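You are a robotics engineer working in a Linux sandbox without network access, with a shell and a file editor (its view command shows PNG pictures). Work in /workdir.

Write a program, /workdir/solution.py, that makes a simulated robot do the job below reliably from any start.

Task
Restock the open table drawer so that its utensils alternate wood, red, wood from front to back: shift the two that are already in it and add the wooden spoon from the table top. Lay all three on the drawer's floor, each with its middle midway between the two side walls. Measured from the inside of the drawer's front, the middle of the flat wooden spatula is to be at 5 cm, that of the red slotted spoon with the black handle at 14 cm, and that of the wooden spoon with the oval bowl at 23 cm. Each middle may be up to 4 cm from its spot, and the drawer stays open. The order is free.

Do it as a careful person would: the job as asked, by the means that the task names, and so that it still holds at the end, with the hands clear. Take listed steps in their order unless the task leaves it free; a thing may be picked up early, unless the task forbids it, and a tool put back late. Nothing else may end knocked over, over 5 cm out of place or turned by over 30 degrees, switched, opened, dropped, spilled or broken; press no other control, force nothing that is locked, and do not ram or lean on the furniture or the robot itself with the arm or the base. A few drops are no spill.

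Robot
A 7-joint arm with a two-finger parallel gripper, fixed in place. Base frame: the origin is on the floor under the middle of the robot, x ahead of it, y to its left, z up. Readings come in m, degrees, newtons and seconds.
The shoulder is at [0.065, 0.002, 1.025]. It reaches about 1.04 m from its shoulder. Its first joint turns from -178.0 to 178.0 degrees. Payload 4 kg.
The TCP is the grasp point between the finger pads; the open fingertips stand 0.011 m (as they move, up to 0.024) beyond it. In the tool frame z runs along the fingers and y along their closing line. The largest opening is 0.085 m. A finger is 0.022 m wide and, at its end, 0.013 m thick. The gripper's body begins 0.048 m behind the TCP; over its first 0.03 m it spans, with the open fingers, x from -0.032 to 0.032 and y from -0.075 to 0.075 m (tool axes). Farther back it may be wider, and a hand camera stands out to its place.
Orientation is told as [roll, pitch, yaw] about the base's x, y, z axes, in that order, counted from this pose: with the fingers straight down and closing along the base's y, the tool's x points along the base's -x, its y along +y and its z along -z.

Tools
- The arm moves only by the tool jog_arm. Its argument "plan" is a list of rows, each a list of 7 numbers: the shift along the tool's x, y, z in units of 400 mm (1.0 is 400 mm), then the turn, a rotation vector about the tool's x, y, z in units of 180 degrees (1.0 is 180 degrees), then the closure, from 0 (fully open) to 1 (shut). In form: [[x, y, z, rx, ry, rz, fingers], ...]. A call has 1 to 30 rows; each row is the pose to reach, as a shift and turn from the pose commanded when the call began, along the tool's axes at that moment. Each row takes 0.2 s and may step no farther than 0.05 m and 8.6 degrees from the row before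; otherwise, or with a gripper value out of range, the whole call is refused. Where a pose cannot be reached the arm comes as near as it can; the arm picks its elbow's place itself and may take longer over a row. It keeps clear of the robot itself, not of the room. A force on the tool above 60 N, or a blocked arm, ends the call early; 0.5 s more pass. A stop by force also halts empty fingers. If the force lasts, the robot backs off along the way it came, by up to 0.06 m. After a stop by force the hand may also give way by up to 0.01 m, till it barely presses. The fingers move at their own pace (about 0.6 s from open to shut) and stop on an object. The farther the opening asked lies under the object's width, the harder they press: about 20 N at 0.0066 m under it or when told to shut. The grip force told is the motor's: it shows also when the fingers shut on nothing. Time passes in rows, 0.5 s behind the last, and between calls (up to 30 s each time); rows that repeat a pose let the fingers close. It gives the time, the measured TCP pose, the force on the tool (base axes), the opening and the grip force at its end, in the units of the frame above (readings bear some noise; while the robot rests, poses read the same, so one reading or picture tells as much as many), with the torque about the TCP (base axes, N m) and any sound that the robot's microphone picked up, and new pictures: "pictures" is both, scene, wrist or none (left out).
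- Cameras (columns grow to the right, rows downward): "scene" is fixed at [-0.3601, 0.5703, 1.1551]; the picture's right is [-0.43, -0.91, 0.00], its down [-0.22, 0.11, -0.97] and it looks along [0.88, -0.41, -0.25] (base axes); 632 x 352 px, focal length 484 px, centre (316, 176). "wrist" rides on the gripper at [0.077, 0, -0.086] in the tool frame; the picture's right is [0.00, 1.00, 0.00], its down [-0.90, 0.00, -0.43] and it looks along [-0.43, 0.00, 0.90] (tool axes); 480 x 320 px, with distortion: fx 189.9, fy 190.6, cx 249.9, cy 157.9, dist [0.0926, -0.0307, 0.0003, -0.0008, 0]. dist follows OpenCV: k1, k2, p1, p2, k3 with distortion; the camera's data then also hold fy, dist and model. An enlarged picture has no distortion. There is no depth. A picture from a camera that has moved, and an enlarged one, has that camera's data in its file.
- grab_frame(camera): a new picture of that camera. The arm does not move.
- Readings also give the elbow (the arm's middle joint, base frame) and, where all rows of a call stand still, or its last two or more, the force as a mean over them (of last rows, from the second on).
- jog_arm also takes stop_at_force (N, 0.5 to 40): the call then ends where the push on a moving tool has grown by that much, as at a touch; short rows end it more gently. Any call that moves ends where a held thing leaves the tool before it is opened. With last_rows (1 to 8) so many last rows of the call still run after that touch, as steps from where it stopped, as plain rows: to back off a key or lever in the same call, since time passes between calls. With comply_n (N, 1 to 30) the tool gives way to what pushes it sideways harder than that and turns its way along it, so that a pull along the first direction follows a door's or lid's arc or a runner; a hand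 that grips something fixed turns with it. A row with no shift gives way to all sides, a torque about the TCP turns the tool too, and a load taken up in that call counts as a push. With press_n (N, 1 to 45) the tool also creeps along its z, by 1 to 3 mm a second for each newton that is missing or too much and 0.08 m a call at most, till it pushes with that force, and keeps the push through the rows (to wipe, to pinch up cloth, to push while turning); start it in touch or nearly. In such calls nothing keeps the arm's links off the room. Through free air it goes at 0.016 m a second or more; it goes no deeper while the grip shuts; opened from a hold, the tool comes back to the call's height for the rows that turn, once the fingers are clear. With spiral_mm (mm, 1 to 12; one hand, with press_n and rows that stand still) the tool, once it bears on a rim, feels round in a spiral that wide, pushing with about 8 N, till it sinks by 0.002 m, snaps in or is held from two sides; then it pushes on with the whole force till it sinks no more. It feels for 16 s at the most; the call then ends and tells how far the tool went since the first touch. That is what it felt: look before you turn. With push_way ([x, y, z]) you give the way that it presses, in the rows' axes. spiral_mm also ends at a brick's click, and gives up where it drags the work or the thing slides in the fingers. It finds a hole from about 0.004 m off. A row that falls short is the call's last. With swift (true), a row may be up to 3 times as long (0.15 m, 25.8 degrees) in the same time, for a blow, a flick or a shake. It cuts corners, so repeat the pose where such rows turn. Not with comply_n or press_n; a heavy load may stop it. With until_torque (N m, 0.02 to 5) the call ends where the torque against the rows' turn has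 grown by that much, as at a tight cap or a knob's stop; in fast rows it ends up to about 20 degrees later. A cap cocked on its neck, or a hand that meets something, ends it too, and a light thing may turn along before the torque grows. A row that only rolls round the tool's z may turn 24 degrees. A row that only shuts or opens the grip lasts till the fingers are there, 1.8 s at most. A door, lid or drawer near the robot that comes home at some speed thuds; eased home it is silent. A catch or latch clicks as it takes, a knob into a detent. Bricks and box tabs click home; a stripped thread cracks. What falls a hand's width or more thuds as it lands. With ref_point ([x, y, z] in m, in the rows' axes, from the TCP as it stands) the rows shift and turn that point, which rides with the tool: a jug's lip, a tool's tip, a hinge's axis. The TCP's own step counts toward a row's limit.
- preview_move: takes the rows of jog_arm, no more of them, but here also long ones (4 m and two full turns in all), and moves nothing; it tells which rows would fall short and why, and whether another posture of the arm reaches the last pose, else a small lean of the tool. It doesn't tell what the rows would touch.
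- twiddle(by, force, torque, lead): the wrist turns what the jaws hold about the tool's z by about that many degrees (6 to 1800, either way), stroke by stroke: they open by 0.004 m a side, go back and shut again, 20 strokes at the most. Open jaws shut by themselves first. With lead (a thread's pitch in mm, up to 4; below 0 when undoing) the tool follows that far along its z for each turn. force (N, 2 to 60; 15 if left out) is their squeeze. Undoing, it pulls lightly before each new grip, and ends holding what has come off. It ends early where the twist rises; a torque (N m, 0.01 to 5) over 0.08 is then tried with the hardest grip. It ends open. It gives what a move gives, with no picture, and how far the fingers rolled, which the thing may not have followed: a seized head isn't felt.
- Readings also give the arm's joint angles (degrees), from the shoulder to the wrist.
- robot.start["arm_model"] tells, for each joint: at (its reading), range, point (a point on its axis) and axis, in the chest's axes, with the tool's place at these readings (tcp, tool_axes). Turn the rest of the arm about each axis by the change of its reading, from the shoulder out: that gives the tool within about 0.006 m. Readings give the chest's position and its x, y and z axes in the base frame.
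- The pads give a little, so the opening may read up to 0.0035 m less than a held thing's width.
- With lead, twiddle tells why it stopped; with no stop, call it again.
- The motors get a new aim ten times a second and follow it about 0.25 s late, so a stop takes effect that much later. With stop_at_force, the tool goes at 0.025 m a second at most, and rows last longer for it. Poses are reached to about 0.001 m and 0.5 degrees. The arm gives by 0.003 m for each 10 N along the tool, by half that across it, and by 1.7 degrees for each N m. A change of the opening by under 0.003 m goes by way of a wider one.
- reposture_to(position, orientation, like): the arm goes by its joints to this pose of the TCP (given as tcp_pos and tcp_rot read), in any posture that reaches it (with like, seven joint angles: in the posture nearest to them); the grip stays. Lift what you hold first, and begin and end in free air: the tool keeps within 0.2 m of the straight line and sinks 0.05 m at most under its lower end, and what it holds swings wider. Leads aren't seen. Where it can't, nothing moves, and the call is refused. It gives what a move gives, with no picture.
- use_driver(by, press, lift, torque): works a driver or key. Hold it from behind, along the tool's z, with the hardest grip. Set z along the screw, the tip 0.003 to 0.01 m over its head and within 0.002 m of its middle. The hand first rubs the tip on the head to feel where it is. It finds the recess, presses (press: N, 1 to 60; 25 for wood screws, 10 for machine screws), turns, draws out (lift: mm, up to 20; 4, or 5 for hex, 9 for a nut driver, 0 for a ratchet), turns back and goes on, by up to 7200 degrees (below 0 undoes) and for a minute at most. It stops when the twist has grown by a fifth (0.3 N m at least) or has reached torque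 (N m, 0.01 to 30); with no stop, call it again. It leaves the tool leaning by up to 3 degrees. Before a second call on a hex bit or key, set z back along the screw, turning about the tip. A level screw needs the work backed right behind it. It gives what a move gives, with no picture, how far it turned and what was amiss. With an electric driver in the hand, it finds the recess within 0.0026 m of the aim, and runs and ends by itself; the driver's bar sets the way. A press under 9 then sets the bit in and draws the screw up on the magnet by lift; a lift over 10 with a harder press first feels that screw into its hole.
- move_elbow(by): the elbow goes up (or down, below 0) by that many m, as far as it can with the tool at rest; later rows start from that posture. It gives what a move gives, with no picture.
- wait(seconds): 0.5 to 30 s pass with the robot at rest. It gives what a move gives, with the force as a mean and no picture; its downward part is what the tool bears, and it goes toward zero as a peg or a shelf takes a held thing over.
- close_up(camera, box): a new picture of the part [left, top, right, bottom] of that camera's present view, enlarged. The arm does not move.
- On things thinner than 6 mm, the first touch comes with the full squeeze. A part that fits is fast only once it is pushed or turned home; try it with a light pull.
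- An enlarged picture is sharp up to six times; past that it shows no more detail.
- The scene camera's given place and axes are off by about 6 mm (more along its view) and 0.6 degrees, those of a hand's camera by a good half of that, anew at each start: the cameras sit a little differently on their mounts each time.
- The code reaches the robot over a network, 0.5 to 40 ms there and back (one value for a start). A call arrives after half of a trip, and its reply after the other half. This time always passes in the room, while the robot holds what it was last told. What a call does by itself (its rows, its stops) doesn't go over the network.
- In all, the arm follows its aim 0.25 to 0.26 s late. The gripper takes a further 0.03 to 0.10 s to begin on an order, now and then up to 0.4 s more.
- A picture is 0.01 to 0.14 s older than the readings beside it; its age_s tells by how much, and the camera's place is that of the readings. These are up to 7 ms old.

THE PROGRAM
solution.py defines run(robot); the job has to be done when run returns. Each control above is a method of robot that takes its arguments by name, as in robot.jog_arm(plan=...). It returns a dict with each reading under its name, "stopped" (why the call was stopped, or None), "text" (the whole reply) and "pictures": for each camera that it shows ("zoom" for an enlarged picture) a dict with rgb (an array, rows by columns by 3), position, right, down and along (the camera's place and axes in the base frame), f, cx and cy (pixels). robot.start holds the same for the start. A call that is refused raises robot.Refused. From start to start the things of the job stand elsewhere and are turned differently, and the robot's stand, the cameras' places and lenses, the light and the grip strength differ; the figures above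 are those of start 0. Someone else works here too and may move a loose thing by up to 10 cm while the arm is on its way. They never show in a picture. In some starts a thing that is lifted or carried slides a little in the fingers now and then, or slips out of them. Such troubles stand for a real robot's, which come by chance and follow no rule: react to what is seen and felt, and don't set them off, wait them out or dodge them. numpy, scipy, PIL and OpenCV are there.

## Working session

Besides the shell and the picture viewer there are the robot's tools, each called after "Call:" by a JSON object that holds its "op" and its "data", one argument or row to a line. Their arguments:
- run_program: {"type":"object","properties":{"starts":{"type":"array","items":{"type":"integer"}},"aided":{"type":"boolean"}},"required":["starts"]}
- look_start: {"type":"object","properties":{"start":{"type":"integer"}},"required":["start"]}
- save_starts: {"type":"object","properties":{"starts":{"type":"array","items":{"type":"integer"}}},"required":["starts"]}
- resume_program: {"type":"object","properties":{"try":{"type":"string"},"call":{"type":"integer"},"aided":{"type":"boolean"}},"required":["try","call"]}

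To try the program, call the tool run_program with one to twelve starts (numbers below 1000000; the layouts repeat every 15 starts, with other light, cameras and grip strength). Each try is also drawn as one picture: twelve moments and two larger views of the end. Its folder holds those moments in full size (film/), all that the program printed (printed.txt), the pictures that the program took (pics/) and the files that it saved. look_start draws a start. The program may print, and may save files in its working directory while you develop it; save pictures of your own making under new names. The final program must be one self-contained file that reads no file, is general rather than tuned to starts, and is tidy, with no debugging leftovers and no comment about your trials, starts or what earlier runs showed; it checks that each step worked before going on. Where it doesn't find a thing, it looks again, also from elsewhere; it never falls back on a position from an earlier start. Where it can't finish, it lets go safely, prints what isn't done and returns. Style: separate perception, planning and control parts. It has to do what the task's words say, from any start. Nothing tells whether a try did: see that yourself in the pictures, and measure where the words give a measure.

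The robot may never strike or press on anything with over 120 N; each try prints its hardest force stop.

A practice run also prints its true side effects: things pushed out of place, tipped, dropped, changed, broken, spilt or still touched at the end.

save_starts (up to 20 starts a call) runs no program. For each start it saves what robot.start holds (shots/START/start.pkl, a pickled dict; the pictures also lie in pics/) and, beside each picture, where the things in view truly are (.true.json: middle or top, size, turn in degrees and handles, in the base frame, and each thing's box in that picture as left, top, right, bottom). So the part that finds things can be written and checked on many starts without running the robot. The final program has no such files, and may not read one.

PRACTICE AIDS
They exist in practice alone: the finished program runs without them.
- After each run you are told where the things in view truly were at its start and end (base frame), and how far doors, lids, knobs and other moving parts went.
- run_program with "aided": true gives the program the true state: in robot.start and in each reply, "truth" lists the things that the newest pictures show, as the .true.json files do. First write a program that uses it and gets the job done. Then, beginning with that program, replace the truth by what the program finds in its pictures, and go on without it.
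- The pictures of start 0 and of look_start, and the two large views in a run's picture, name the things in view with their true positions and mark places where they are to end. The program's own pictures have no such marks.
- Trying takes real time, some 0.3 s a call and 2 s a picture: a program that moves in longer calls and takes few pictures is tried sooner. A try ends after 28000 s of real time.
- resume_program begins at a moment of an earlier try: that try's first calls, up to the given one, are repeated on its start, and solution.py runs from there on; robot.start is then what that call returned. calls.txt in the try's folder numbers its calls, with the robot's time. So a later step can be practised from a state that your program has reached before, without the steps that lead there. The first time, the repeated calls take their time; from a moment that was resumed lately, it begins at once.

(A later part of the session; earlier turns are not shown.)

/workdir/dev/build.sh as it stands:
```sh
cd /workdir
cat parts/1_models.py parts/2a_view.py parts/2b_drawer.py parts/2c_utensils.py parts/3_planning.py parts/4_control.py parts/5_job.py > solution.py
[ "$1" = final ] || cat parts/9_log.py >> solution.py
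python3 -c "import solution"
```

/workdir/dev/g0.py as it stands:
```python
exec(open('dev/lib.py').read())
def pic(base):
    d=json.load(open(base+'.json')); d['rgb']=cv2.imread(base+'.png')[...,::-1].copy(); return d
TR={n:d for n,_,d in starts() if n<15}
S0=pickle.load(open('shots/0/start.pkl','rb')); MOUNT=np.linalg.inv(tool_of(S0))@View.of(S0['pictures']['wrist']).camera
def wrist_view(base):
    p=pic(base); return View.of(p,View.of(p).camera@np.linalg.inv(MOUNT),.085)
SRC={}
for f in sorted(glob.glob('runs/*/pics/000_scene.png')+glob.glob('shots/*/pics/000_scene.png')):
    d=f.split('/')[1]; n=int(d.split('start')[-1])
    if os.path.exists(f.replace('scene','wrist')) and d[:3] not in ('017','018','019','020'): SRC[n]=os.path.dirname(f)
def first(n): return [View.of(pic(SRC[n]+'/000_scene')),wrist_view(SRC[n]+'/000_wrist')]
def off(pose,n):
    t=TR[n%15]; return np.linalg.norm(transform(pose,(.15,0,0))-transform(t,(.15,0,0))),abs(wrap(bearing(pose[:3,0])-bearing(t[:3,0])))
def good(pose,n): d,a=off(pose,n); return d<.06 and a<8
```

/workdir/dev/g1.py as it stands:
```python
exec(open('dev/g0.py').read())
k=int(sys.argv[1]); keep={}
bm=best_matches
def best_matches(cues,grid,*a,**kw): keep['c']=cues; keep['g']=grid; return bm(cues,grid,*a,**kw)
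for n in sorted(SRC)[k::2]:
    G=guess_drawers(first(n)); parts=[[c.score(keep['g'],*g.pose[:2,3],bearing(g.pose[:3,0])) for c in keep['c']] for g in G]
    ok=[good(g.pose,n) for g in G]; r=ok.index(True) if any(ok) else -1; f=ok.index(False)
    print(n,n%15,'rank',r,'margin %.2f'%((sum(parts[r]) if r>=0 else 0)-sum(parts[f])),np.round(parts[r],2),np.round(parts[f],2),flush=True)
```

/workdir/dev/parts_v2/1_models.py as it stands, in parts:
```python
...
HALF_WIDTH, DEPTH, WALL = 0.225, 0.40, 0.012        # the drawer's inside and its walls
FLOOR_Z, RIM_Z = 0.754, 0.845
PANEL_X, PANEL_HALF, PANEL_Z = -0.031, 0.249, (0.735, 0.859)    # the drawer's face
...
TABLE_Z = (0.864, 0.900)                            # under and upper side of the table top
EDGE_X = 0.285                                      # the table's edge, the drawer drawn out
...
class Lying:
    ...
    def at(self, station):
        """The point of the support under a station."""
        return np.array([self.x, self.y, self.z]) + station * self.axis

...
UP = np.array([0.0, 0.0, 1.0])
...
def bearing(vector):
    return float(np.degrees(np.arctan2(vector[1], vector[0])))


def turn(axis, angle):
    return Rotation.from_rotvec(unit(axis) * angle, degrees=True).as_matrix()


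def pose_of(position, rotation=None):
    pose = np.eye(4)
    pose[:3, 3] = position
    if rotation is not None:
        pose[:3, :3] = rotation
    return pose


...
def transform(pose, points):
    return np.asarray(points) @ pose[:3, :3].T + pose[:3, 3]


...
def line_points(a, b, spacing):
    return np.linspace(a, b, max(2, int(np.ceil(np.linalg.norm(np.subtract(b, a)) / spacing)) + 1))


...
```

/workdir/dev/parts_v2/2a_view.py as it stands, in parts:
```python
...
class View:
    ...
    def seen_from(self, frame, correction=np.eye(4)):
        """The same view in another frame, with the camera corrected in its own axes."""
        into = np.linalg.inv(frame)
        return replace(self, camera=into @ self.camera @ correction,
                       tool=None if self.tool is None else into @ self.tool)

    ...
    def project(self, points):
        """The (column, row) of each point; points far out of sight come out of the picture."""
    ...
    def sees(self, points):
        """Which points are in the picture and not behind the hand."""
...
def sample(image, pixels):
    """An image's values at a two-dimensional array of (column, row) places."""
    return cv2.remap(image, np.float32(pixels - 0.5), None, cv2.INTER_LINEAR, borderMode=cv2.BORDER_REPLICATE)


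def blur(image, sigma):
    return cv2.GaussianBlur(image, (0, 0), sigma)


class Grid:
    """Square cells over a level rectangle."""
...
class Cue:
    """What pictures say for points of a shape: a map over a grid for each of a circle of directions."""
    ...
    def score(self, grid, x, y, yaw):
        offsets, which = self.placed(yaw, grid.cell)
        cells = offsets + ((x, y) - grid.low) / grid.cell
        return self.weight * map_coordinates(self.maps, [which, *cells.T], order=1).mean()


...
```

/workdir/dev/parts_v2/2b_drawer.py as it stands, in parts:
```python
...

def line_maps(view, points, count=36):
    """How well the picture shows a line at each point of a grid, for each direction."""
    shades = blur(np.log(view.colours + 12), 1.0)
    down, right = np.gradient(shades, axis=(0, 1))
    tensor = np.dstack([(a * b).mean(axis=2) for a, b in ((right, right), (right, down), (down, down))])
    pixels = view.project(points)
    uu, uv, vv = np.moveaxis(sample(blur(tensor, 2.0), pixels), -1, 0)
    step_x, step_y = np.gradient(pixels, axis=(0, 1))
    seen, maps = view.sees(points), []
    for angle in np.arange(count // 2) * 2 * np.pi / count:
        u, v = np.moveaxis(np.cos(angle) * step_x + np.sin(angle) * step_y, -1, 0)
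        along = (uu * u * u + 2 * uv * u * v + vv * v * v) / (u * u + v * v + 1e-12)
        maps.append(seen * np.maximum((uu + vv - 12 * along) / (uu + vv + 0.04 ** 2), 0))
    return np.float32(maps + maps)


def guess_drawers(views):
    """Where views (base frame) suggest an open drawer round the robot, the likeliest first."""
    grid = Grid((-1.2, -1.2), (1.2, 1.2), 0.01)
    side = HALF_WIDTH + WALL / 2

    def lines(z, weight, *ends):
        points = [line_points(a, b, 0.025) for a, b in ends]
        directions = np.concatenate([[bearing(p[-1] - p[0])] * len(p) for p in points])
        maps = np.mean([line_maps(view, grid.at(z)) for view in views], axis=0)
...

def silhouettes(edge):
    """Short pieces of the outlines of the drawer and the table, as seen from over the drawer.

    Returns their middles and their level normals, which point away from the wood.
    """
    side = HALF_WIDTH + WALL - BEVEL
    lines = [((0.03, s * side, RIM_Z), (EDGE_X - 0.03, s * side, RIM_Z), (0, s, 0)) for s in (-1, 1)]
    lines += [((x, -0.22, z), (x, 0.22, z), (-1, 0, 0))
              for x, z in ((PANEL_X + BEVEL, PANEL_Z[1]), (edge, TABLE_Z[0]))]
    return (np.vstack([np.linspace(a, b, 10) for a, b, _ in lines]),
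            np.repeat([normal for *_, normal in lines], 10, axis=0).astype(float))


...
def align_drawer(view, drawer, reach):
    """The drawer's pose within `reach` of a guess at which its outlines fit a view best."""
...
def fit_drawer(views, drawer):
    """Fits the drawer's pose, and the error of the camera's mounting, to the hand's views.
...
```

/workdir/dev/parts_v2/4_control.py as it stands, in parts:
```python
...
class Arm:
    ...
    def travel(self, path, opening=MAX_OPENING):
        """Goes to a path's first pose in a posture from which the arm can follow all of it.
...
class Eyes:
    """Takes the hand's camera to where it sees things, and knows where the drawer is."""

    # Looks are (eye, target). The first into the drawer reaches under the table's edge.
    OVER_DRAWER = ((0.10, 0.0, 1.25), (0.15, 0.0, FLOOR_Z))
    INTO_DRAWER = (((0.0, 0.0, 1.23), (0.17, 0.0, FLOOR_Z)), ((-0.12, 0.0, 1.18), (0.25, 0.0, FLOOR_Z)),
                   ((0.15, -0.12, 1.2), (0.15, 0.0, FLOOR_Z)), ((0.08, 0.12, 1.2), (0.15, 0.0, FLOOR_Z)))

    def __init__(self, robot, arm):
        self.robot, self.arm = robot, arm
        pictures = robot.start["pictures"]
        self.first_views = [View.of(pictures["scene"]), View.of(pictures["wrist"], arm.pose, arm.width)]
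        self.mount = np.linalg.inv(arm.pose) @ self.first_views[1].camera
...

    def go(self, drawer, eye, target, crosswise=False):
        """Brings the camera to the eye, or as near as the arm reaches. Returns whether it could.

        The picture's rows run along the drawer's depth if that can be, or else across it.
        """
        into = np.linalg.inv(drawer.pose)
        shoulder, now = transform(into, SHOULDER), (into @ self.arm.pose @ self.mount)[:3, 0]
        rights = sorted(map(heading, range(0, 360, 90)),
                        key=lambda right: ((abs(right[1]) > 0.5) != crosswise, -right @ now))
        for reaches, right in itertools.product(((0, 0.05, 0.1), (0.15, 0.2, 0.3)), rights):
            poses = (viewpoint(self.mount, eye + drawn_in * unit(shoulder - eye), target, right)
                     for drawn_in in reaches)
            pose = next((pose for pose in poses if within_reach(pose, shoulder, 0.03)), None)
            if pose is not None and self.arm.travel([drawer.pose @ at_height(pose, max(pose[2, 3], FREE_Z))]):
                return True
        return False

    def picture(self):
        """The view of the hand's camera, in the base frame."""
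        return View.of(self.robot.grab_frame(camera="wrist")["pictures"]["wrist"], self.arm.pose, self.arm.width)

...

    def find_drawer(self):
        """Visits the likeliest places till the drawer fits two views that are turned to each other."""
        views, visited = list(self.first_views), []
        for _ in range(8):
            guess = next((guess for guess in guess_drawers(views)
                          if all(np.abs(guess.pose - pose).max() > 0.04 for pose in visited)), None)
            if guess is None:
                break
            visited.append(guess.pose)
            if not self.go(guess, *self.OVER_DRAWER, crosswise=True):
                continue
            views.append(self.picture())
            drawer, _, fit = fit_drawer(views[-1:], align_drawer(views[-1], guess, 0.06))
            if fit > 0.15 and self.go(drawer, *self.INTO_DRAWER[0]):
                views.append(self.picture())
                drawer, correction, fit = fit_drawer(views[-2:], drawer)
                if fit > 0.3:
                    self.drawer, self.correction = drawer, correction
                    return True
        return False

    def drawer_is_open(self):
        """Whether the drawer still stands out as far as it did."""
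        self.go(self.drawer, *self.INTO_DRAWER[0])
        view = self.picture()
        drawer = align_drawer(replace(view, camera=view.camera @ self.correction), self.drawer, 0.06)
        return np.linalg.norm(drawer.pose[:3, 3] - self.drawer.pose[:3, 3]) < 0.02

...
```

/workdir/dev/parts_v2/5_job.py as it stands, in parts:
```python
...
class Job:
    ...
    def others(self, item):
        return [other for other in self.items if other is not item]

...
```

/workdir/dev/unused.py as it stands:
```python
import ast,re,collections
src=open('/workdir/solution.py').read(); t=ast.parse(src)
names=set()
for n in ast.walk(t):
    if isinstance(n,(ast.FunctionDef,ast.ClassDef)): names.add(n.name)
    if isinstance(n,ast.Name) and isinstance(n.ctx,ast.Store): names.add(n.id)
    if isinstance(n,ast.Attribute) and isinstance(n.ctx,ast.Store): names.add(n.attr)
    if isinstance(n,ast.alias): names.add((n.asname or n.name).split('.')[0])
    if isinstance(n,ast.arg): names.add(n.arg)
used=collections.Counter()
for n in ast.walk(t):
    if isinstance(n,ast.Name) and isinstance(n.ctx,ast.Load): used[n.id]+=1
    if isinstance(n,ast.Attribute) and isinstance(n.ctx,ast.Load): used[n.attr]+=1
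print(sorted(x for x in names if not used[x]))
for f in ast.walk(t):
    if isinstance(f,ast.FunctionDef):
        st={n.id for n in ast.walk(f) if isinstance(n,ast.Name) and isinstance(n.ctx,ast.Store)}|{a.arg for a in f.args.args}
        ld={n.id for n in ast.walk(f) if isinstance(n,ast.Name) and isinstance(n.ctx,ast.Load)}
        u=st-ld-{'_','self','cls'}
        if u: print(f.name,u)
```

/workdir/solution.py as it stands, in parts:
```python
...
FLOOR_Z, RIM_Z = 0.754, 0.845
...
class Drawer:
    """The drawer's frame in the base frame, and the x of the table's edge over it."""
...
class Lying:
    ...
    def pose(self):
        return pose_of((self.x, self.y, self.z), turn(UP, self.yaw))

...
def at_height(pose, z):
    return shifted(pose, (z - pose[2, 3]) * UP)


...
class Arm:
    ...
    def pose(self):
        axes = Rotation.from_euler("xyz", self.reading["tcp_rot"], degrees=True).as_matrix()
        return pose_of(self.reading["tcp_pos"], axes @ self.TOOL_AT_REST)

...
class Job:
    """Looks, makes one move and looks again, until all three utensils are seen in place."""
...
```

```bash
cd /workdir && cat > dev/g2.py <<'EOF'
exec(open('dev/g0.py').read())
rng=np.random.default_rng(0)
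def region(x0,x1,y0,y1,z): return np.column_stack([rng.uniform(x0,x1,300),rng.uniform(y0,y1,300),np.full(300,z)])[None]
R={'table':np.hstack([region(.295,.33,-.7,.7,.9),region(.3,.45,0,.6,.9)]),'drawer':region(0.01,.25,-.21,.21,RIM_Z),'front':region(-.2,-.08,-.3,.3,RIM_Z),'side':np.hstack([region(0,.2,.29,.4,RIM_Z),region(0,.2,-.4,-.29,RIM_Z)])}
pts={k:[] for k in R}
im=np.full((700,1400,3),255,np.uint8); col={'table':(0,120,255),'drawer':(0,160,0),'front':(255,0,0),'side':(200,0,200)}
for n in SRC:
    for j,v in enumerate(first(n)):
        v=v.seen_from(TR[n%15]); c=blur(v.colours,1.5)
        for k,P in R.items():
            s=v.sees(P)
            if s.sum()<30: continue
            r,g,b=np.log(sample(c,v.project(P))[s]+8).T
            pts[k].append([n,j,np.median(r-b),np.median(r-g),np.median(g-b),np.median(r)])
            cv2.circle(im,(int(np.median(r-b)*350)+50,int(690-(np.median(r)-3.5)*300)),3,col[k],-1 if j else 1)
            cv2.circle(im,(int(np.median(g-b)*500)+780,int(650-np.median(r-g)*750)),3,col[k],-1 if j else 1)
for k in R:
    a=np.array(pts[k]); print(k,len(a),[np.percentile(a[:,i],[0,5,50,95,100]).round(2).tolist() for i in (2,3,4,5)])
cv2.imwrite('dev/v.png',cv2.resize(im,None,fx=.7,fy=.7,interpolation=cv2.INTER_AREA))
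print([transform(np.linalg.inv(TR[n]),(0,0,0))[:2].round(2).tolist() for n in range(15)])
EOF
python3 dev/g2.py
```

```text
table 257 [[0.26, 0.51, 0.89, 1.38, 1.63], [0.06, 0.16, 0.36, 0.47, 0.58], [0.08, 0.31, 0.57, 0.95, 1.07], [4.88, 5.15, 5.41, 5.56, 5.57]]
drawer 265 [[0.5, 0.68, 0.82, 0.96, 1.04], [0.14, 0.25, 0.33, 0.41, 0.45], [0.33, 0.42, 0.49, 0.56, 0.6], [4.29, 4.6, 5.02, 5.46, 5.57]]
front 228 [[0.01, 0.11, 0.42, 0.55, 0.7], [0.03, 0.08, 0.23, 0.31, 0.4], [-0.02, 0.03, 0.18, 0.25, 0.3], [3.58, 4.0, 4.45, 4.82, 5.11]]
side 264 [[0.09, 0.37, 0.54, 0.9, 1.06], [0.09, 0.2, 0.3, 0.44, 0.49], [-0.0, 0.14, 0.24, 0.45, 0.58], [3.66, 4.09, 4.47, 4.82, 4.99]]
[[-0.36, 0.07], [-0.11, -0.58], [0.04, -0.54], [-0.26, -0.54], [-0.11, -0.68], [-0.16, -0.54], [-0.06, -0.58], [-0.06, -0.59], [-0.06, -0.63], [-0.26, -0.44], [-0.36, -0.24], [-0.11, -0.58], [-0.26, -0.44], [-0.31, -0.38], [-0.01, -0.58]]
```

View /workdir/dev/v.png

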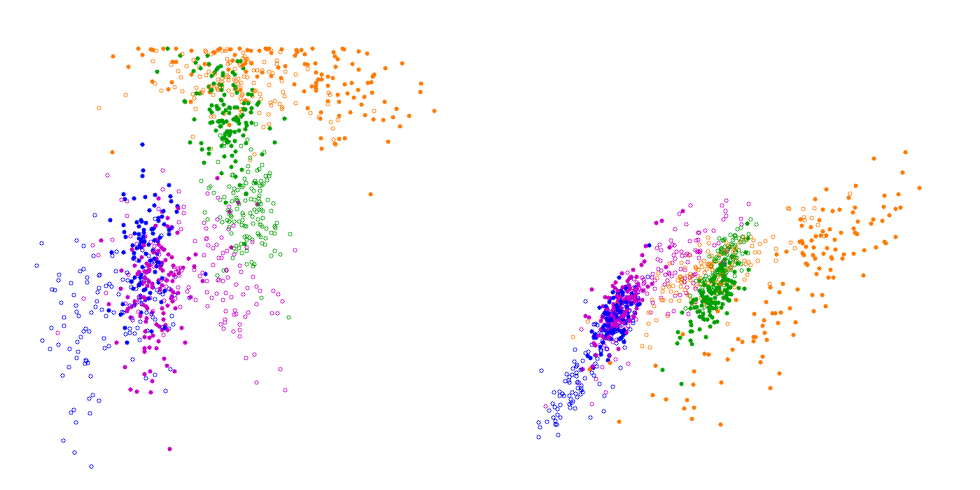

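```bash
cd /workdir && cat > dev/g3.py <<'EOF'
# candidate features for the coarse drawer search
exec(open('dev/g0.py').read())
GRID=Grid((-1.2,-1.2),(1.2,1.2),.01); side=HALF_WIDTH+WALL/2
def vividness(c):
    r,g,b=np.moveaxis(np.log(blur(c,1.5)+8),-1,0); return np.clip((g-b-.62)/.08,0,1)
def brightness(c): return np.clip((np.log(blur(c,1.5)[...,0]+8)-5.0)/.2,-1,1)
def all_cues(views):
    def merged(z,f):
        P=GRID.at(z); return np.float32(np.sum([f(v,P) for v in views],0)/np.maximum(np.sum([v.sees(P) for v in views],0),2))
    memo={}
    def lines(z,*ends):
        pts=[line_points(a,b,.025) for a,b in ends]
        if z not in memo: memo[z]=merged(z,line_maps)
        return Cue(1,memo[z],np.vstack(pts),np.concatenate([[bearing(p[-1]-p[0])]*len(p) for p in pts]))
    def col(f,z,*ends):
        if (f,z) not in memo: memo[f,z]=merged(z,lambda v,P:v.sees(P)*sample(f(v.colours),v.project(P)))[None]
        return Cue(1,memo[f,z],np.vstack([line_points(a,b,.05) for a,b in ends]))
    sides=lambda y:[((0,s*y),(EDGE_X-.04,s*y)) for s in (-1,1)]
    across=lambda x,h=PANEL_HALF:((x,-h),(x,h))
    T=TABLE_Z[1]; ins=(*sides(side-.03),across(.01,side-.03))
    return dict(lrim=lines(RIM_Z,*sides(side)),lpanel=lines(PANEL_Z[1],across((PANEL_X-WALL)/2)),ledge=lines(T,across(EDGE_X,.4)),
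      win=col(woodiness,RIM_Z,*ins),wtab=col(woodiness,T,across(EDGE_X+.02,.4)),wside=col(woodiness,RIM_Z,*sides(side+.04)),wfront=col(woodiness,RIM_Z,across(PANEL_X-.04)),
      wside2=col(woodiness,RIM_Z,*sides(side+.15)),wfront2=col(woodiness,RIM_Z,across(-.2,.4)),
      vin=col(vividness,RIM_Z,*ins,*sides(.07)),vtab=col(vividness,T,across(EDGE_X+.02,.4)),
      btab=col(brightness,T,across(EDGE_X+.02,.6)),bout=col(brightness,RIM_Z,*sides(side+.04),across(PANEL_X-.04)),bin=col(brightness,RIM_Z,*ins,*sides(.07)))
def possible(x,y,yaw):
    r=transform(np.linalg.inv(pose_of((x,y,0),turn(UP,yaw))),(0,0,0))
    return r[0]<EDGE_X-.15 and np.hypot(r[0]-.15,r[1])<1.0 and not (r[0]>-.15 and abs(r[1])<.35)
if __name__=='__main__':
    k=int(sys.argv[1]); W=[dict(lrim=1.5,lpanel=.8,ledge=1.3,win=1.5,wtab=.7,wside=-.33,wfront=-.17),dict(lrim=1.5,lpanel=.8,ledge=1.3,win=1.5,wside=-.7,wfront=-.7,vin=-1,btab=.7,bout=-.3)]
    out={}
    for n in sorted(SRC)[k::2]:
        C=all_cues(first(n)); cand=[]
        for w in W: cand+=best_matches([replace(C[c],weight=v) for c,v in w.items()],GRID,range(0,360,3),count=30,apart=.08)
        t=TR[n%15]; cand.append((*t[:2,3],bearing(t[:3,0])))
        out[n]=[(c,good(pose_of((*c[:2],0),turn(UP,c[2])),n),possible(*c),[q.score(GRID,*c) for q in C.values()]) for c in cand]
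    pickle.dump((list(C),out),open(f'dev/feat{k}.pkl','wb'))
EOF
time (python3 dev/g3.py 0 & python3 dev/g3.py 1; wait)
cat > dev/g4.py <<'EOF'
import pickle,numpy as np
from scipy.optimize import minimize
names,D=pickle.load(open('dev/feat0.pkl','rb')); D.update(pickle.load(open('dev/feat1.pkl','rb'))[1])
def data(prior): return {n:(np.array([f for c,g,p,f in v if g]),np.array([f for c,g,p,f in v if not g and (p or not prior)])) for n,v in D.items()}
def margins(w,X): return np.array([(a@w).max()-(b@w).max() for a,b in X.values()])
def show(tag,w,X): m=margins(w,X); print(tag,np.sort(m)[:6].round(2),np.median(m).round(2),[list(X)[i] for i in np.argsort(m)[:4]],{k:round(float(v),2) for k,v in zip(names,w) if v})
old=np.array([dict(lrim=1.5,lpanel=.8,ledge=1.3,win=1.5,wtab=.7,wside=-.33,wfront=-.17).get(k,0) for k in names]); N=np.linalg.norm(old)
show('old',old,data(0)); X=data(1); show('old+prior',old,X)
for use in (names,[k for k in names if k[0] in 'lw'],[k for k in names if k[0] in 'lwv'],[k for k in names if k[0] in 'lwb']):
    mask=np.array([k in use for k in names]); f=lambda w:N*w*mask/np.linalg.norm(w*mask)
    w=f(minimize(lambda w:np.log(np.exp(-5*margins(f(w),X)).sum()),old+.01,method='BFGS').x); show('fit',w,X)
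EOF
python3 dev/g4.py
```

```text
old [-0.29 -0.15 -0.11 -0.05 -0.04 -0.03] 0.77 [93, 204, 136, 5] {'lrim': 1.5, 'lpanel': 0.8, 'ledge': 1.3, 'win': 1.5, 'wtab': 0.7, 'wside': -0.33, 'wfront': -0.17}
old+prior [-0.15 -0.11 -0.05 -0.04 -0.03 -0.01] 0.79 [204, 136, 5, 16] {'lrim': 1.5, 'lpanel': 0.8, 'ledge': 1.3, 'win': 1.5, 'wtab': 0.7, 'wside': -0.33, 'wfront': -0.17}
fit [0.36 0.36 0.37 0.39 0.44 0.5 ] 1.18 [201, 116, 93, 14] {'lrim': 1.82, 'lpanel': 0.49, 'ledge': 0.61, 'win': 0.89, 'wtab': 0.15, 'wside': 0.3, 'wfront': -0.08, 'wside2': -0.55, 'wfront2': -0.31, 'vin': -0.44, 'vtab': -0.26, 'btab': 0.92, 'bout': -0.91, 'bin': 0.54}
fit [0.14 0.15 0.18 0.22 0.25 0.25] 0.91 [14, 93, 5, 204] {'lrim': 1.84, 'lpanel': 0.88, 'ledge': 1.26, 'win': 1.03, 'wtab': 0.28, 'wside': 0.3, 'wfront': -0.3, 'wside2': -0.52, 'wfront2': -0.35}
fit [0.22 0.25 0.26 0.26 0.29 0.29] 0.91 [93, 5, 14, 135] {'lrim': 1.82, 'lpanel': 0.87, 'ledge': 1.2, 'win': 0.93, 'wtab': 0.11, 'wside': 0.2, 'wfront': -0.35, 'wside2': -0.48, 'wfront2': -0.25, 'vin': -0.77, 'vtab': -0.12}
fit [0.32 0.36 0.37 0.41 0.45 0.46] 1.18 [201, 14, 116, 93] {'lrim': 1.81, 'lpanel': 0.52, 'ledge': 0.69, 'win': 0.86, 'wtab': 0.13, 'wside': 0.36, 'wfront': 0.01, 'wside2': -0.56, 'wfront2': -0.43, 'btab': 0.9, 'bout': -0.99, 'bin': 0.5}
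real	7m6.964s
user	10m53.134s
sys	0m9.106s
```

```bash
cd /workdir && python3 - <<'EOF'
p='/workdir/parts/2b_drawer.py'; s=open(p).read()
s=s.replace('''def line_maps(view''','''def brightness(colours):
    """1 where a picture is bright like the table's top, -1 where it is dark like the room's floor."""
    red = np.log(blur(colours, 1.5)[..., 0] + 8)
    return np.clip((red - np.percentile(red, 95) + 0.5) / 0.2, -1, 1)


def line_maps(view''')
old=s[s.index("def guess_drawers(views):"):s.index("def silhouettes(edge):")]
new='''def is_workable(drawer):
    """Whether the robot stands clear of the table and has the drawer within its reach."""
    x, y, _ = transform(np.linalg.inv(drawer.pose), (0, 0, 0))
    return x < drawer.edge - 0.15 and np.hypot(x - drawer.edge / 2, y) < 1.0


def guess_drawers(views):
    """Where views (base frame) suggest an open drawer round the robot, the likeliest first.

    It is a wooden box that stands out from the bright table, with the dark floor round it.
    """
    grid = Grid((-1.2, -1.2), (1.2, 1.2), 0.01)
    side = HALF_WIDTH + WALL / 2

    def merged(z, maps_of):
        plane = grid.at(z)
        return sum(maps_of(view, plane) for view in views) / np.maximum(sum(view.sees(plane) for view in views), 2)

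    def lines(z, weight, *ends):
        points = [line_points(a, b, 0.025) for a, b in ends]
        directions = np.concatenate([[bearing(p[-1] - p[0])] * len(p) for p in points])
        return Cue(weight, merged(z, line_maps), np.vstack(points), directions)

    def shade(quality, z, weight, *ends):
        maps = merged(z, lambda view, plane: view.sees(plane) * sample(quality(view.colours), view.project(plane)))
        return Cue(weight, maps[None], np.vstack([line_points(a, b, 0.05) for a, b in ends]))

    def sides(y):
        return [((0, s * y), (EDGE_X - 0.04, s * y)) for s in (-1, 1)]

    def across(x, half=PANEL_HALF):
        return (x, -half), (x, half)

    inside = (*sides(side - 0.03), across(0.01, side - 0.03))
    cues = [lines(RIM_Z, 1.8, *sides(side)),
            lines(PANEL_Z[1], 0.6, across((PANEL_X - WALL) / 2)),
            lines(TABLE_Z[1], 0.8, across(EDGE_X, 0.4)),
            shade(woodiness, RIM_Z, 0.9, *inside),
            shade(woodiness, RIM_Z, -0.8, *sides(side + 0.15), across(-0.2, 0.25)),
            shade(brightness, TABLE_Z[1], 0.9, across(EDGE_X + 0.02, 0.6)),
            shade(brightness, RIM_Z, 0.4, *inside, *sides(0.07)),
            shade(brightness, RIM_Z, -0.8, *sides(side + 0.04), across(PANEL_X - 0.04))]
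    return list(filter(is_workable, (Drawer(pose_of((x, y, 0), turn(UP, yaw)), EDGE_X) for x, y, yaw
                                     in best_matches(cues, grid, range(0, 360, 3), count=20, apart=0.1))))


'''
open(p,'w').write(s.replace(old,new))

p='/workdir/parts/4_control.py'; s=open(p).read()
s=s.replace('''    def go(self, drawer, eye, target, crosswise=False):
        """Brings the camera to the eye, or as near as the arm reaches. Returns whether it could.

        The picture's rows run along the drawer's depth if that can be, or else across it.
        """
        into = np.linalg.inv(drawer.pose)''','''    def go(self, frame, eye, target, crosswise=False):
        """Brings the camera to the eye, or as near as the arm reaches. Returns whether it could.

        If the arm allows, the picture's rows run along the frame's x or, crosswise, along its y.
        """
        into = np.linalg.inv(frame)''')
s=s.replace("self.arm.travel([drawer.pose @ at_height(","self.arm.travel([frame @ at_height(")
s=s.replace("self.go(self.drawer, ","self.go(self.drawer.pose, ")
old=s[s.index("    def find_drawer(self):"):s.index("    def drawer_is_open(self):")]
new='''    def look_round(self):
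        """Wide views of the room from high up and close to the robot."""
        frames = (pose_of((0, 0, 0), turn(UP, angle)) for angle in (-50, 0, 50))
        return [self.picture() for frame in frames if self.go(frame, *self.INTO_ROOM, crosswise=True)]

    def measure_drawer(self, guess, views):
        """Adds two views that are turned to each other. Returns whether the drawer fits them."""
        if not self.go(guess.pose, *self.OVER_DRAWER, crosswise=True):
            return False
        views.append(self.picture())
        drawer, _, fit = fit_drawer(views[-1:], align_drawer(views[-1], guess, 0.06))
        if fit <= 0.15 or not self.go(drawer.pose, *self.INTO_DRAWER[0]):
            return False
        views.append(self.picture())
        drawer, correction, fit = fit_drawer(views[-2:], drawer)
        if fit > 0.3:
            self.drawer, self.correction = drawer, correction
        return fit > 0.3

    def find_drawer(self):
        """Visits the likeliest place. If the drawer isn't there, looks round and visits others."""
        views, visited = list(self.first_views), []
        for attempt in range(6):
            if attempt == 1:
                views, visited = views + self.look_round(), []
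            guess = next((guess for guess in guess_drawers(views)
                          if all(np.abs(guess.pose - pose).max() > 0.04 for pose in visited)), None)
            if guess is not None:
                if self.measure_drawer(guess, views):
                    return True
                visited.append(guess.pose)
        return False

'''
s=s.replace(old,new)
s=s.replace('''    OVER_DRAWER = ((0.10''','''    INTO_ROOM = ((0.4, 0.0, 1.35), (0.6, 0.0, FLOOR_Z))
    OVER_DRAWER = ((0.10''')
s=s.replace('''        if not self.go(self.drawer.pose, np.array([min(x - 0.1, self.drawer.edge), y, z + 0.35]), (x, y, z), crosswise=True):
''','''        eye = (min(x - 0.1, self.drawer.edge), y, z + 0.35)
        if not self.go(self.drawer.pose, eye, (x, y, z), crosswise=True):
''')
open(p,'w').write(s)
EOF
sh dev/build.sh final; python3 dev/unused.py; awk 'length>120' solution.py; grep -n "self.go(" solution.py | cut -c1-130
```

```text
['_', '__init__', 'run']
1256:        return [self.picture() for frame in frames if self.go(frame, *self.INTO_ROOM, crosswise=True)]
1260:        if not self.go(guess.pose, *self.OVER_DRAWER, crosswise=True):
1264:        if fit <= 0.15 or not self.go(drawer.pose, *self.INTO_DRAWER[0]):
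1288:        self.go(self.drawer.pose, *self.INTO_DRAWER[0])
1297:            if self.go(self.drawer.pose, *look):
1308:        if not self.go(self.drawer.pose, eye, (x, y, z), crosswise=True):
```

Call:
{"op": "save_starts", "data": {
  "starts": [301,305,306,309,303,314,316,320,321,324,318,329,331,335,336,339,311,326,346,361]
}}

```text
shots/301: start.pkl, pics/000_scene.true.json, pics/000_wrist.true.json
shots/305: start.pkl, pics/000_scene.true.json, pics/000_wrist.true.json
shots/306: start.pkl, pics/000_scene.true.json, pics/000_wrist.true.json
shots/309: start.pkl, pics/000_scene.true.json, pics/000_wrist.true.json
shots/303: start.pkl, pics/000_scene.true.json, pics/000_wrist.true.json
shots/314: start.pkl, pics/000_scene.true.json, pics/000_wrist.true.json
shots/316: start.pkl, pics/000_scene.true.json, pics/000_wrist.true.json
shots/320: start.pkl, pics/000_scene.true.json, pics/000_wrist.true.json
shots/321: start.pkl, pics/000_scene.true.json, pics/000_wrist.true.json
shots/324: start.pkl, pics/000_scene.true.json, pics/000_wrist.true.json
shots/318: start.pkl, pics/000_scene.true.json, pics/000_wrist.true.json
shots/329: start.pkl, pics/000_scene.true.json, pics/000_wrist.true.json
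shots/331: start.pkl, pics/000_scene.true.json, pics/000_wrist.true.json
shots/335: start.pkl, pics/000_scene.true.json, pics/000_wrist.true.json
shots/336: start.pkl, pics/000_scene.true.json, pics/000_wrist.true.json
shots/339: start.pkl, pics/000_scene.true.json, pics/000_wrist.true.json
shots/311: start.pkl, pics/000_scene.true.json, pics/000_wrist.true.json
shots/326: start.pkl, pics/000_scene.true.json, pics/000_wrist.true.json
shots/346: start.pkl, pics/000_scene.true.json, pics/000_wrist.true.json
shots/361: start.pkl, pics/000_scene.true.json, pics/000_wrist.true.json
```

Call:
{"op": "save_starts", "data": {
  "starts": [300,302,304,307,308,310,312,313,315,317,319,322,323,325,327,328,333,344,350,351]
}}

```text
shots/300: start.pkl, pics/000_scene.true.json, pics/000_wrist.true.json
shots/302: start.pkl, pics/000_scene.true.json, pics/000_wrist.true.json
shots/304: start.pkl, pics/000_scene.true.json, pics/000_wrist.true.json
shots/307: start.pkl, pics/000_scene.true.json, pics/000_wrist.true.json
shots/308: start.pkl, pics/000_scene.true.json, pics/000_wrist.true.json
shots/310: start.pkl, pics/000_scene.true.json, pics/000_wrist.true.json
shots/312: start.pkl, pics/000_scene.true.json, pics/000_wrist.true.json
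shots/313: start.pkl, pics/000_scene.true.json, pics/000_wrist.true.json
shots/315: start.pkl, pics/000_scene.true.json, pics/000_wrist.true.json
shots/317: start.pkl, pics/000_scene.true.json, pics/000_wrist.true.json
shots/319: start.pkl, pics/000_scene.true.json, pics/000_wrist.true.json
shots/322: start.pkl, pics/000_scene.true.json, pics/000_wrist.true.json
shots/323: start.pkl, pics/000_scene.true.json, pics/000_wrist.true.json
shots/325: start.pkl, pics/000_scene.true.json, pics/000_wrist.true.json
shots/327: start.pkl, pics/000_scene.true.json, pics/000_wrist.true.json
shots/328: start.pkl, pics/000_scene.true.json, pics/000_wrist.true.json
shots/333: start.pkl, pics/000_scene.true.json, pics/000_wrist.true.json
shots/344: start.pkl, pics/000_scene.true.json, pics/000_wrist.true.json
shots/350: start.pkl, pics/000_scene.true.json, pics/000_wrist.true.json
shots/351: start.pkl, pics/000_scene.true.json, pics/000_wrist.true.json
```

```bash
cd /workdir && time (python3 dev/g1.py 0 > dev/a.txt & python3 dev/g1.py 1 > dev/b.txt; wait); cat dev/a.txt dev/b.txt | wc -l; cat dev/a.txt dev/b.txt | awk '{print $4}' | sort | uniq -c; cat dev/a.txt dev/b.txt | sort -k6,6g | cut -c1-30 | head -8; echo new; cat dev/a.txt dev/b.txt | awk '$1>=300' | sort -k6,6g | cut -c1-30 | head -5
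cat > dev/g5.py <<'EOF'
exec(open('dev/g0.py').read())
V=first(136); ex=[wrist_view(f[:-4]) for f in sorted(glob.glob('runs/024_start136/pics/0[0-4][05]_wrist.png'))[1:]]
for k in (0,1,3,8): print(k,[good(g.pose,136) for g in guess_drawers(V+ex[:k])[:3]])
EOF
python3 dev/g5.py
```

```text
174
    174 0
204 9 rank 0 margin 0.25 [ 0.2
350 5 rank 0 margin 0.33 [ 0.3
5 5 rank 0 margin 0.33 [ 0.53 
201 6 rank 0 margin 0.37 [ 0.2
320 5 rank 0 margin 0.42 [ 0.7
46 1 rank 0 margin 0.42 [0.41 
14 14 rank 0 margin 0.45 [0.32
303 3 rank 0 margin 0.46 [0.54
new
350 5 rank 0 margin 0.33 [ 0.3
320 5 rank 0 margin 0.42 [ 0.7
303 3 rank 0 margin 0.46 [0.54
310 10 rank 0 margin 0.57 [0.4
324 9 rank 0 margin 0.58 [ 0.5
0 [True, np.False_, np.False_]
1 [True, np.False_, np.False_]
3 [True, np.False_, np.False_]
8 [True, np.False_, np.False_]
real	3m38.830s
user	7m1.845s
sys	0m4.642s
```

```bash
cd /workdir && cp solution.py dev/final_v4.py && cat >> solution.py <<'EOF'

def run(robot):
    G=globals(); gd=guess_drawers; n=[0]
    def fake(views):
        n[0]+=1
        if n[0]==1:
            g=gd(views)[0]; return [replace(g,pose=g.pose@pose_of((-.1,-.42,0)))]
        return gd(views[2:])
    G['guess_drawers']=fake
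    try:
        job=Job(robot); ok=job.eyes.find_drawer(); d=job.eyes.drawer
        print(ok,n,d and (transform(d.pose,(.2,0,0)).round(3),round(bearing(d.pose[:3,0])-90,1)))
    finally: G['guess_drawers']=gd
EOF
```

```text
(no output)
```

Call:
{"op": "run_program", "data": {
  "starts": [136,304,314],
  "aided": true
}}

```text
start 136: the program ran to its end; ended at 68 s after 24 calls; force stops 0; side effects: none; picture: runs/029_start136/film.png
truly, at the start (base frame, m): wooden spatula middle [0.587, 0.241, 0.759], turned -135.0 degrees; spoon drawer top [0.635, 0.192, 0.754], turned -135.0 degrees; slotted spoon middle [0.682, 0.143, 0.765], turned -143.0 degrees; wooden spoon middle [0.634, -0.178, 0.919], turned -135.0 degrees; worn chopping board middle [0.634, -0.178, 0.906], turned -138.0 degrees; non-slip mat middle [0.74, -0.12, 0.901], turned -130.0 degrees; third table drawer middle [0.42, -0.406, 0.782], slid to 0.0 (shut 0.0, open 0.33)
truly, at the end (base frame, m): wooden spatula middle [0.587, 0.241, 0.759], turned -135.0 degrees; spoon drawer top [0.635, 0.192, 0.754], turned -135.0 degrees; slotted spoon middle [0.682, 0.143, 0.765], turned -143.0 degrees; wooden spoon middle [0.634, -0.178, 0.919], turned -135.0 degrees; second table drawer middle [0.593, 0.234, 0.782], slid to 0.33 (shut 0.0, open 0.33)
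truly, parts that move: third table drawer slides from 0 (shut) to 330 (open) mm: 0 at the start, 0 to 0 on the way, 0 at the end; tortilla press lever turns from -1 (shut) to 112 (open) degrees: 112 at the start, 112 to 112 on the way, 112 at the end; second table drawer slides from 0 (shut) to 330 (open) mm: 330 at the start, 330 to 330 on the way, 330 at the end
True [2] (array([0.634, 0.195, 0.   ]), -135.3)

start 304: the program ran to its end; ended at 59 s after 24 calls; force stops 0; side effects: none; picture: runs/029_start304/film.png
truly, at the start (base frame, m): wooden spatula middle [0.685, -0.245, 0.759], turned 180.0 degrees; spoon drawer top [0.685, -0.313, 0.754], turned 180.0 degrees; slotted spoon middle [0.672, -0.378, 0.765], turned -166.0 degrees; wooden spoon middle [0.423, -0.574, 0.919], turned 180.0 degrees
truly, at the end (base frame, m): wooden spatula middle [0.685, -0.245, 0.759], turned 180.0 degrees; spoon drawer top [0.685, -0.313, 0.754], turned 180.0 degrees; slotted spoon middle [0.672, -0.378, 0.765], turned -166.0 degrees; wooden spoon middle [0.423, -0.574, 0.919], turned 180.0 degrees; second table drawer middle [0.685, -0.254, 0.782], slid to 0.33 (shut 0.0, open 0.33)
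truly, parts that move: second table drawer slides from 0 (shut) to 330 (open) mm: 330 at the start, 330 to 330 on the way, 330 at the end
True [2] (array([ 0.683, -0.312,  0.   ]), -180.2)

start 314: the program ran to its end; ended at 54 s after 26 calls; force stops 0; side effects: none; picture: runs/029_start314/film.png
truly, at the start (base frame, m): wooden spatula middle [0.145, 0.585, 0.759], turned -90.0 degrees; spoon drawer top [0.213, 0.585, 0.754], turned -90.0 degrees; slotted spoon middle [0.276, 0.623, 0.765], turned 111.0 degrees; wooden spoon middle [0.474, 0.323, 0.919], turned -90.0 degrees; worn chopping board middle [0.474, 0.323, 0.906], turned -93.0 degrees; second table drawer middle [0.154, 0.585, 0.782], slid to 0.33 (shut 0.0, open 0.33)
truly, at the end (base frame, m): wooden spatula middle [0.145, 0.585, 0.759], turned -90.0 degrees; spoon drawer top [0.213, 0.585, 0.754], turned -90.0 degrees; slotted spoon middle [0.276, 0.623, 0.765], turned 111.0 degrees; wooden spoon middle [0.474, 0.323, 0.919], turned -90.0 degrees; second table drawer middle [0.154, 0.585, 0.782], slid to 0.33 (shut 0.0, open 0.33)
truly, parts that move: second table drawer slides from 0 (shut) to 330 (open) mm: 330 at the start, 330 to 330 on the way, 330 at the end; tortilla press lever turns from -1 (shut) to 112 (open) degrees: 112 at the start, 112 to 112 on the way, 112 at the end
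True [2] (array([0.213, 0.584, 0.   ]), -90.1)
```

```bash
cd /workdir && sh dev/build.sh final && cmp solution.py dev/final_v4.py && echo restored
```

```text
restored
```

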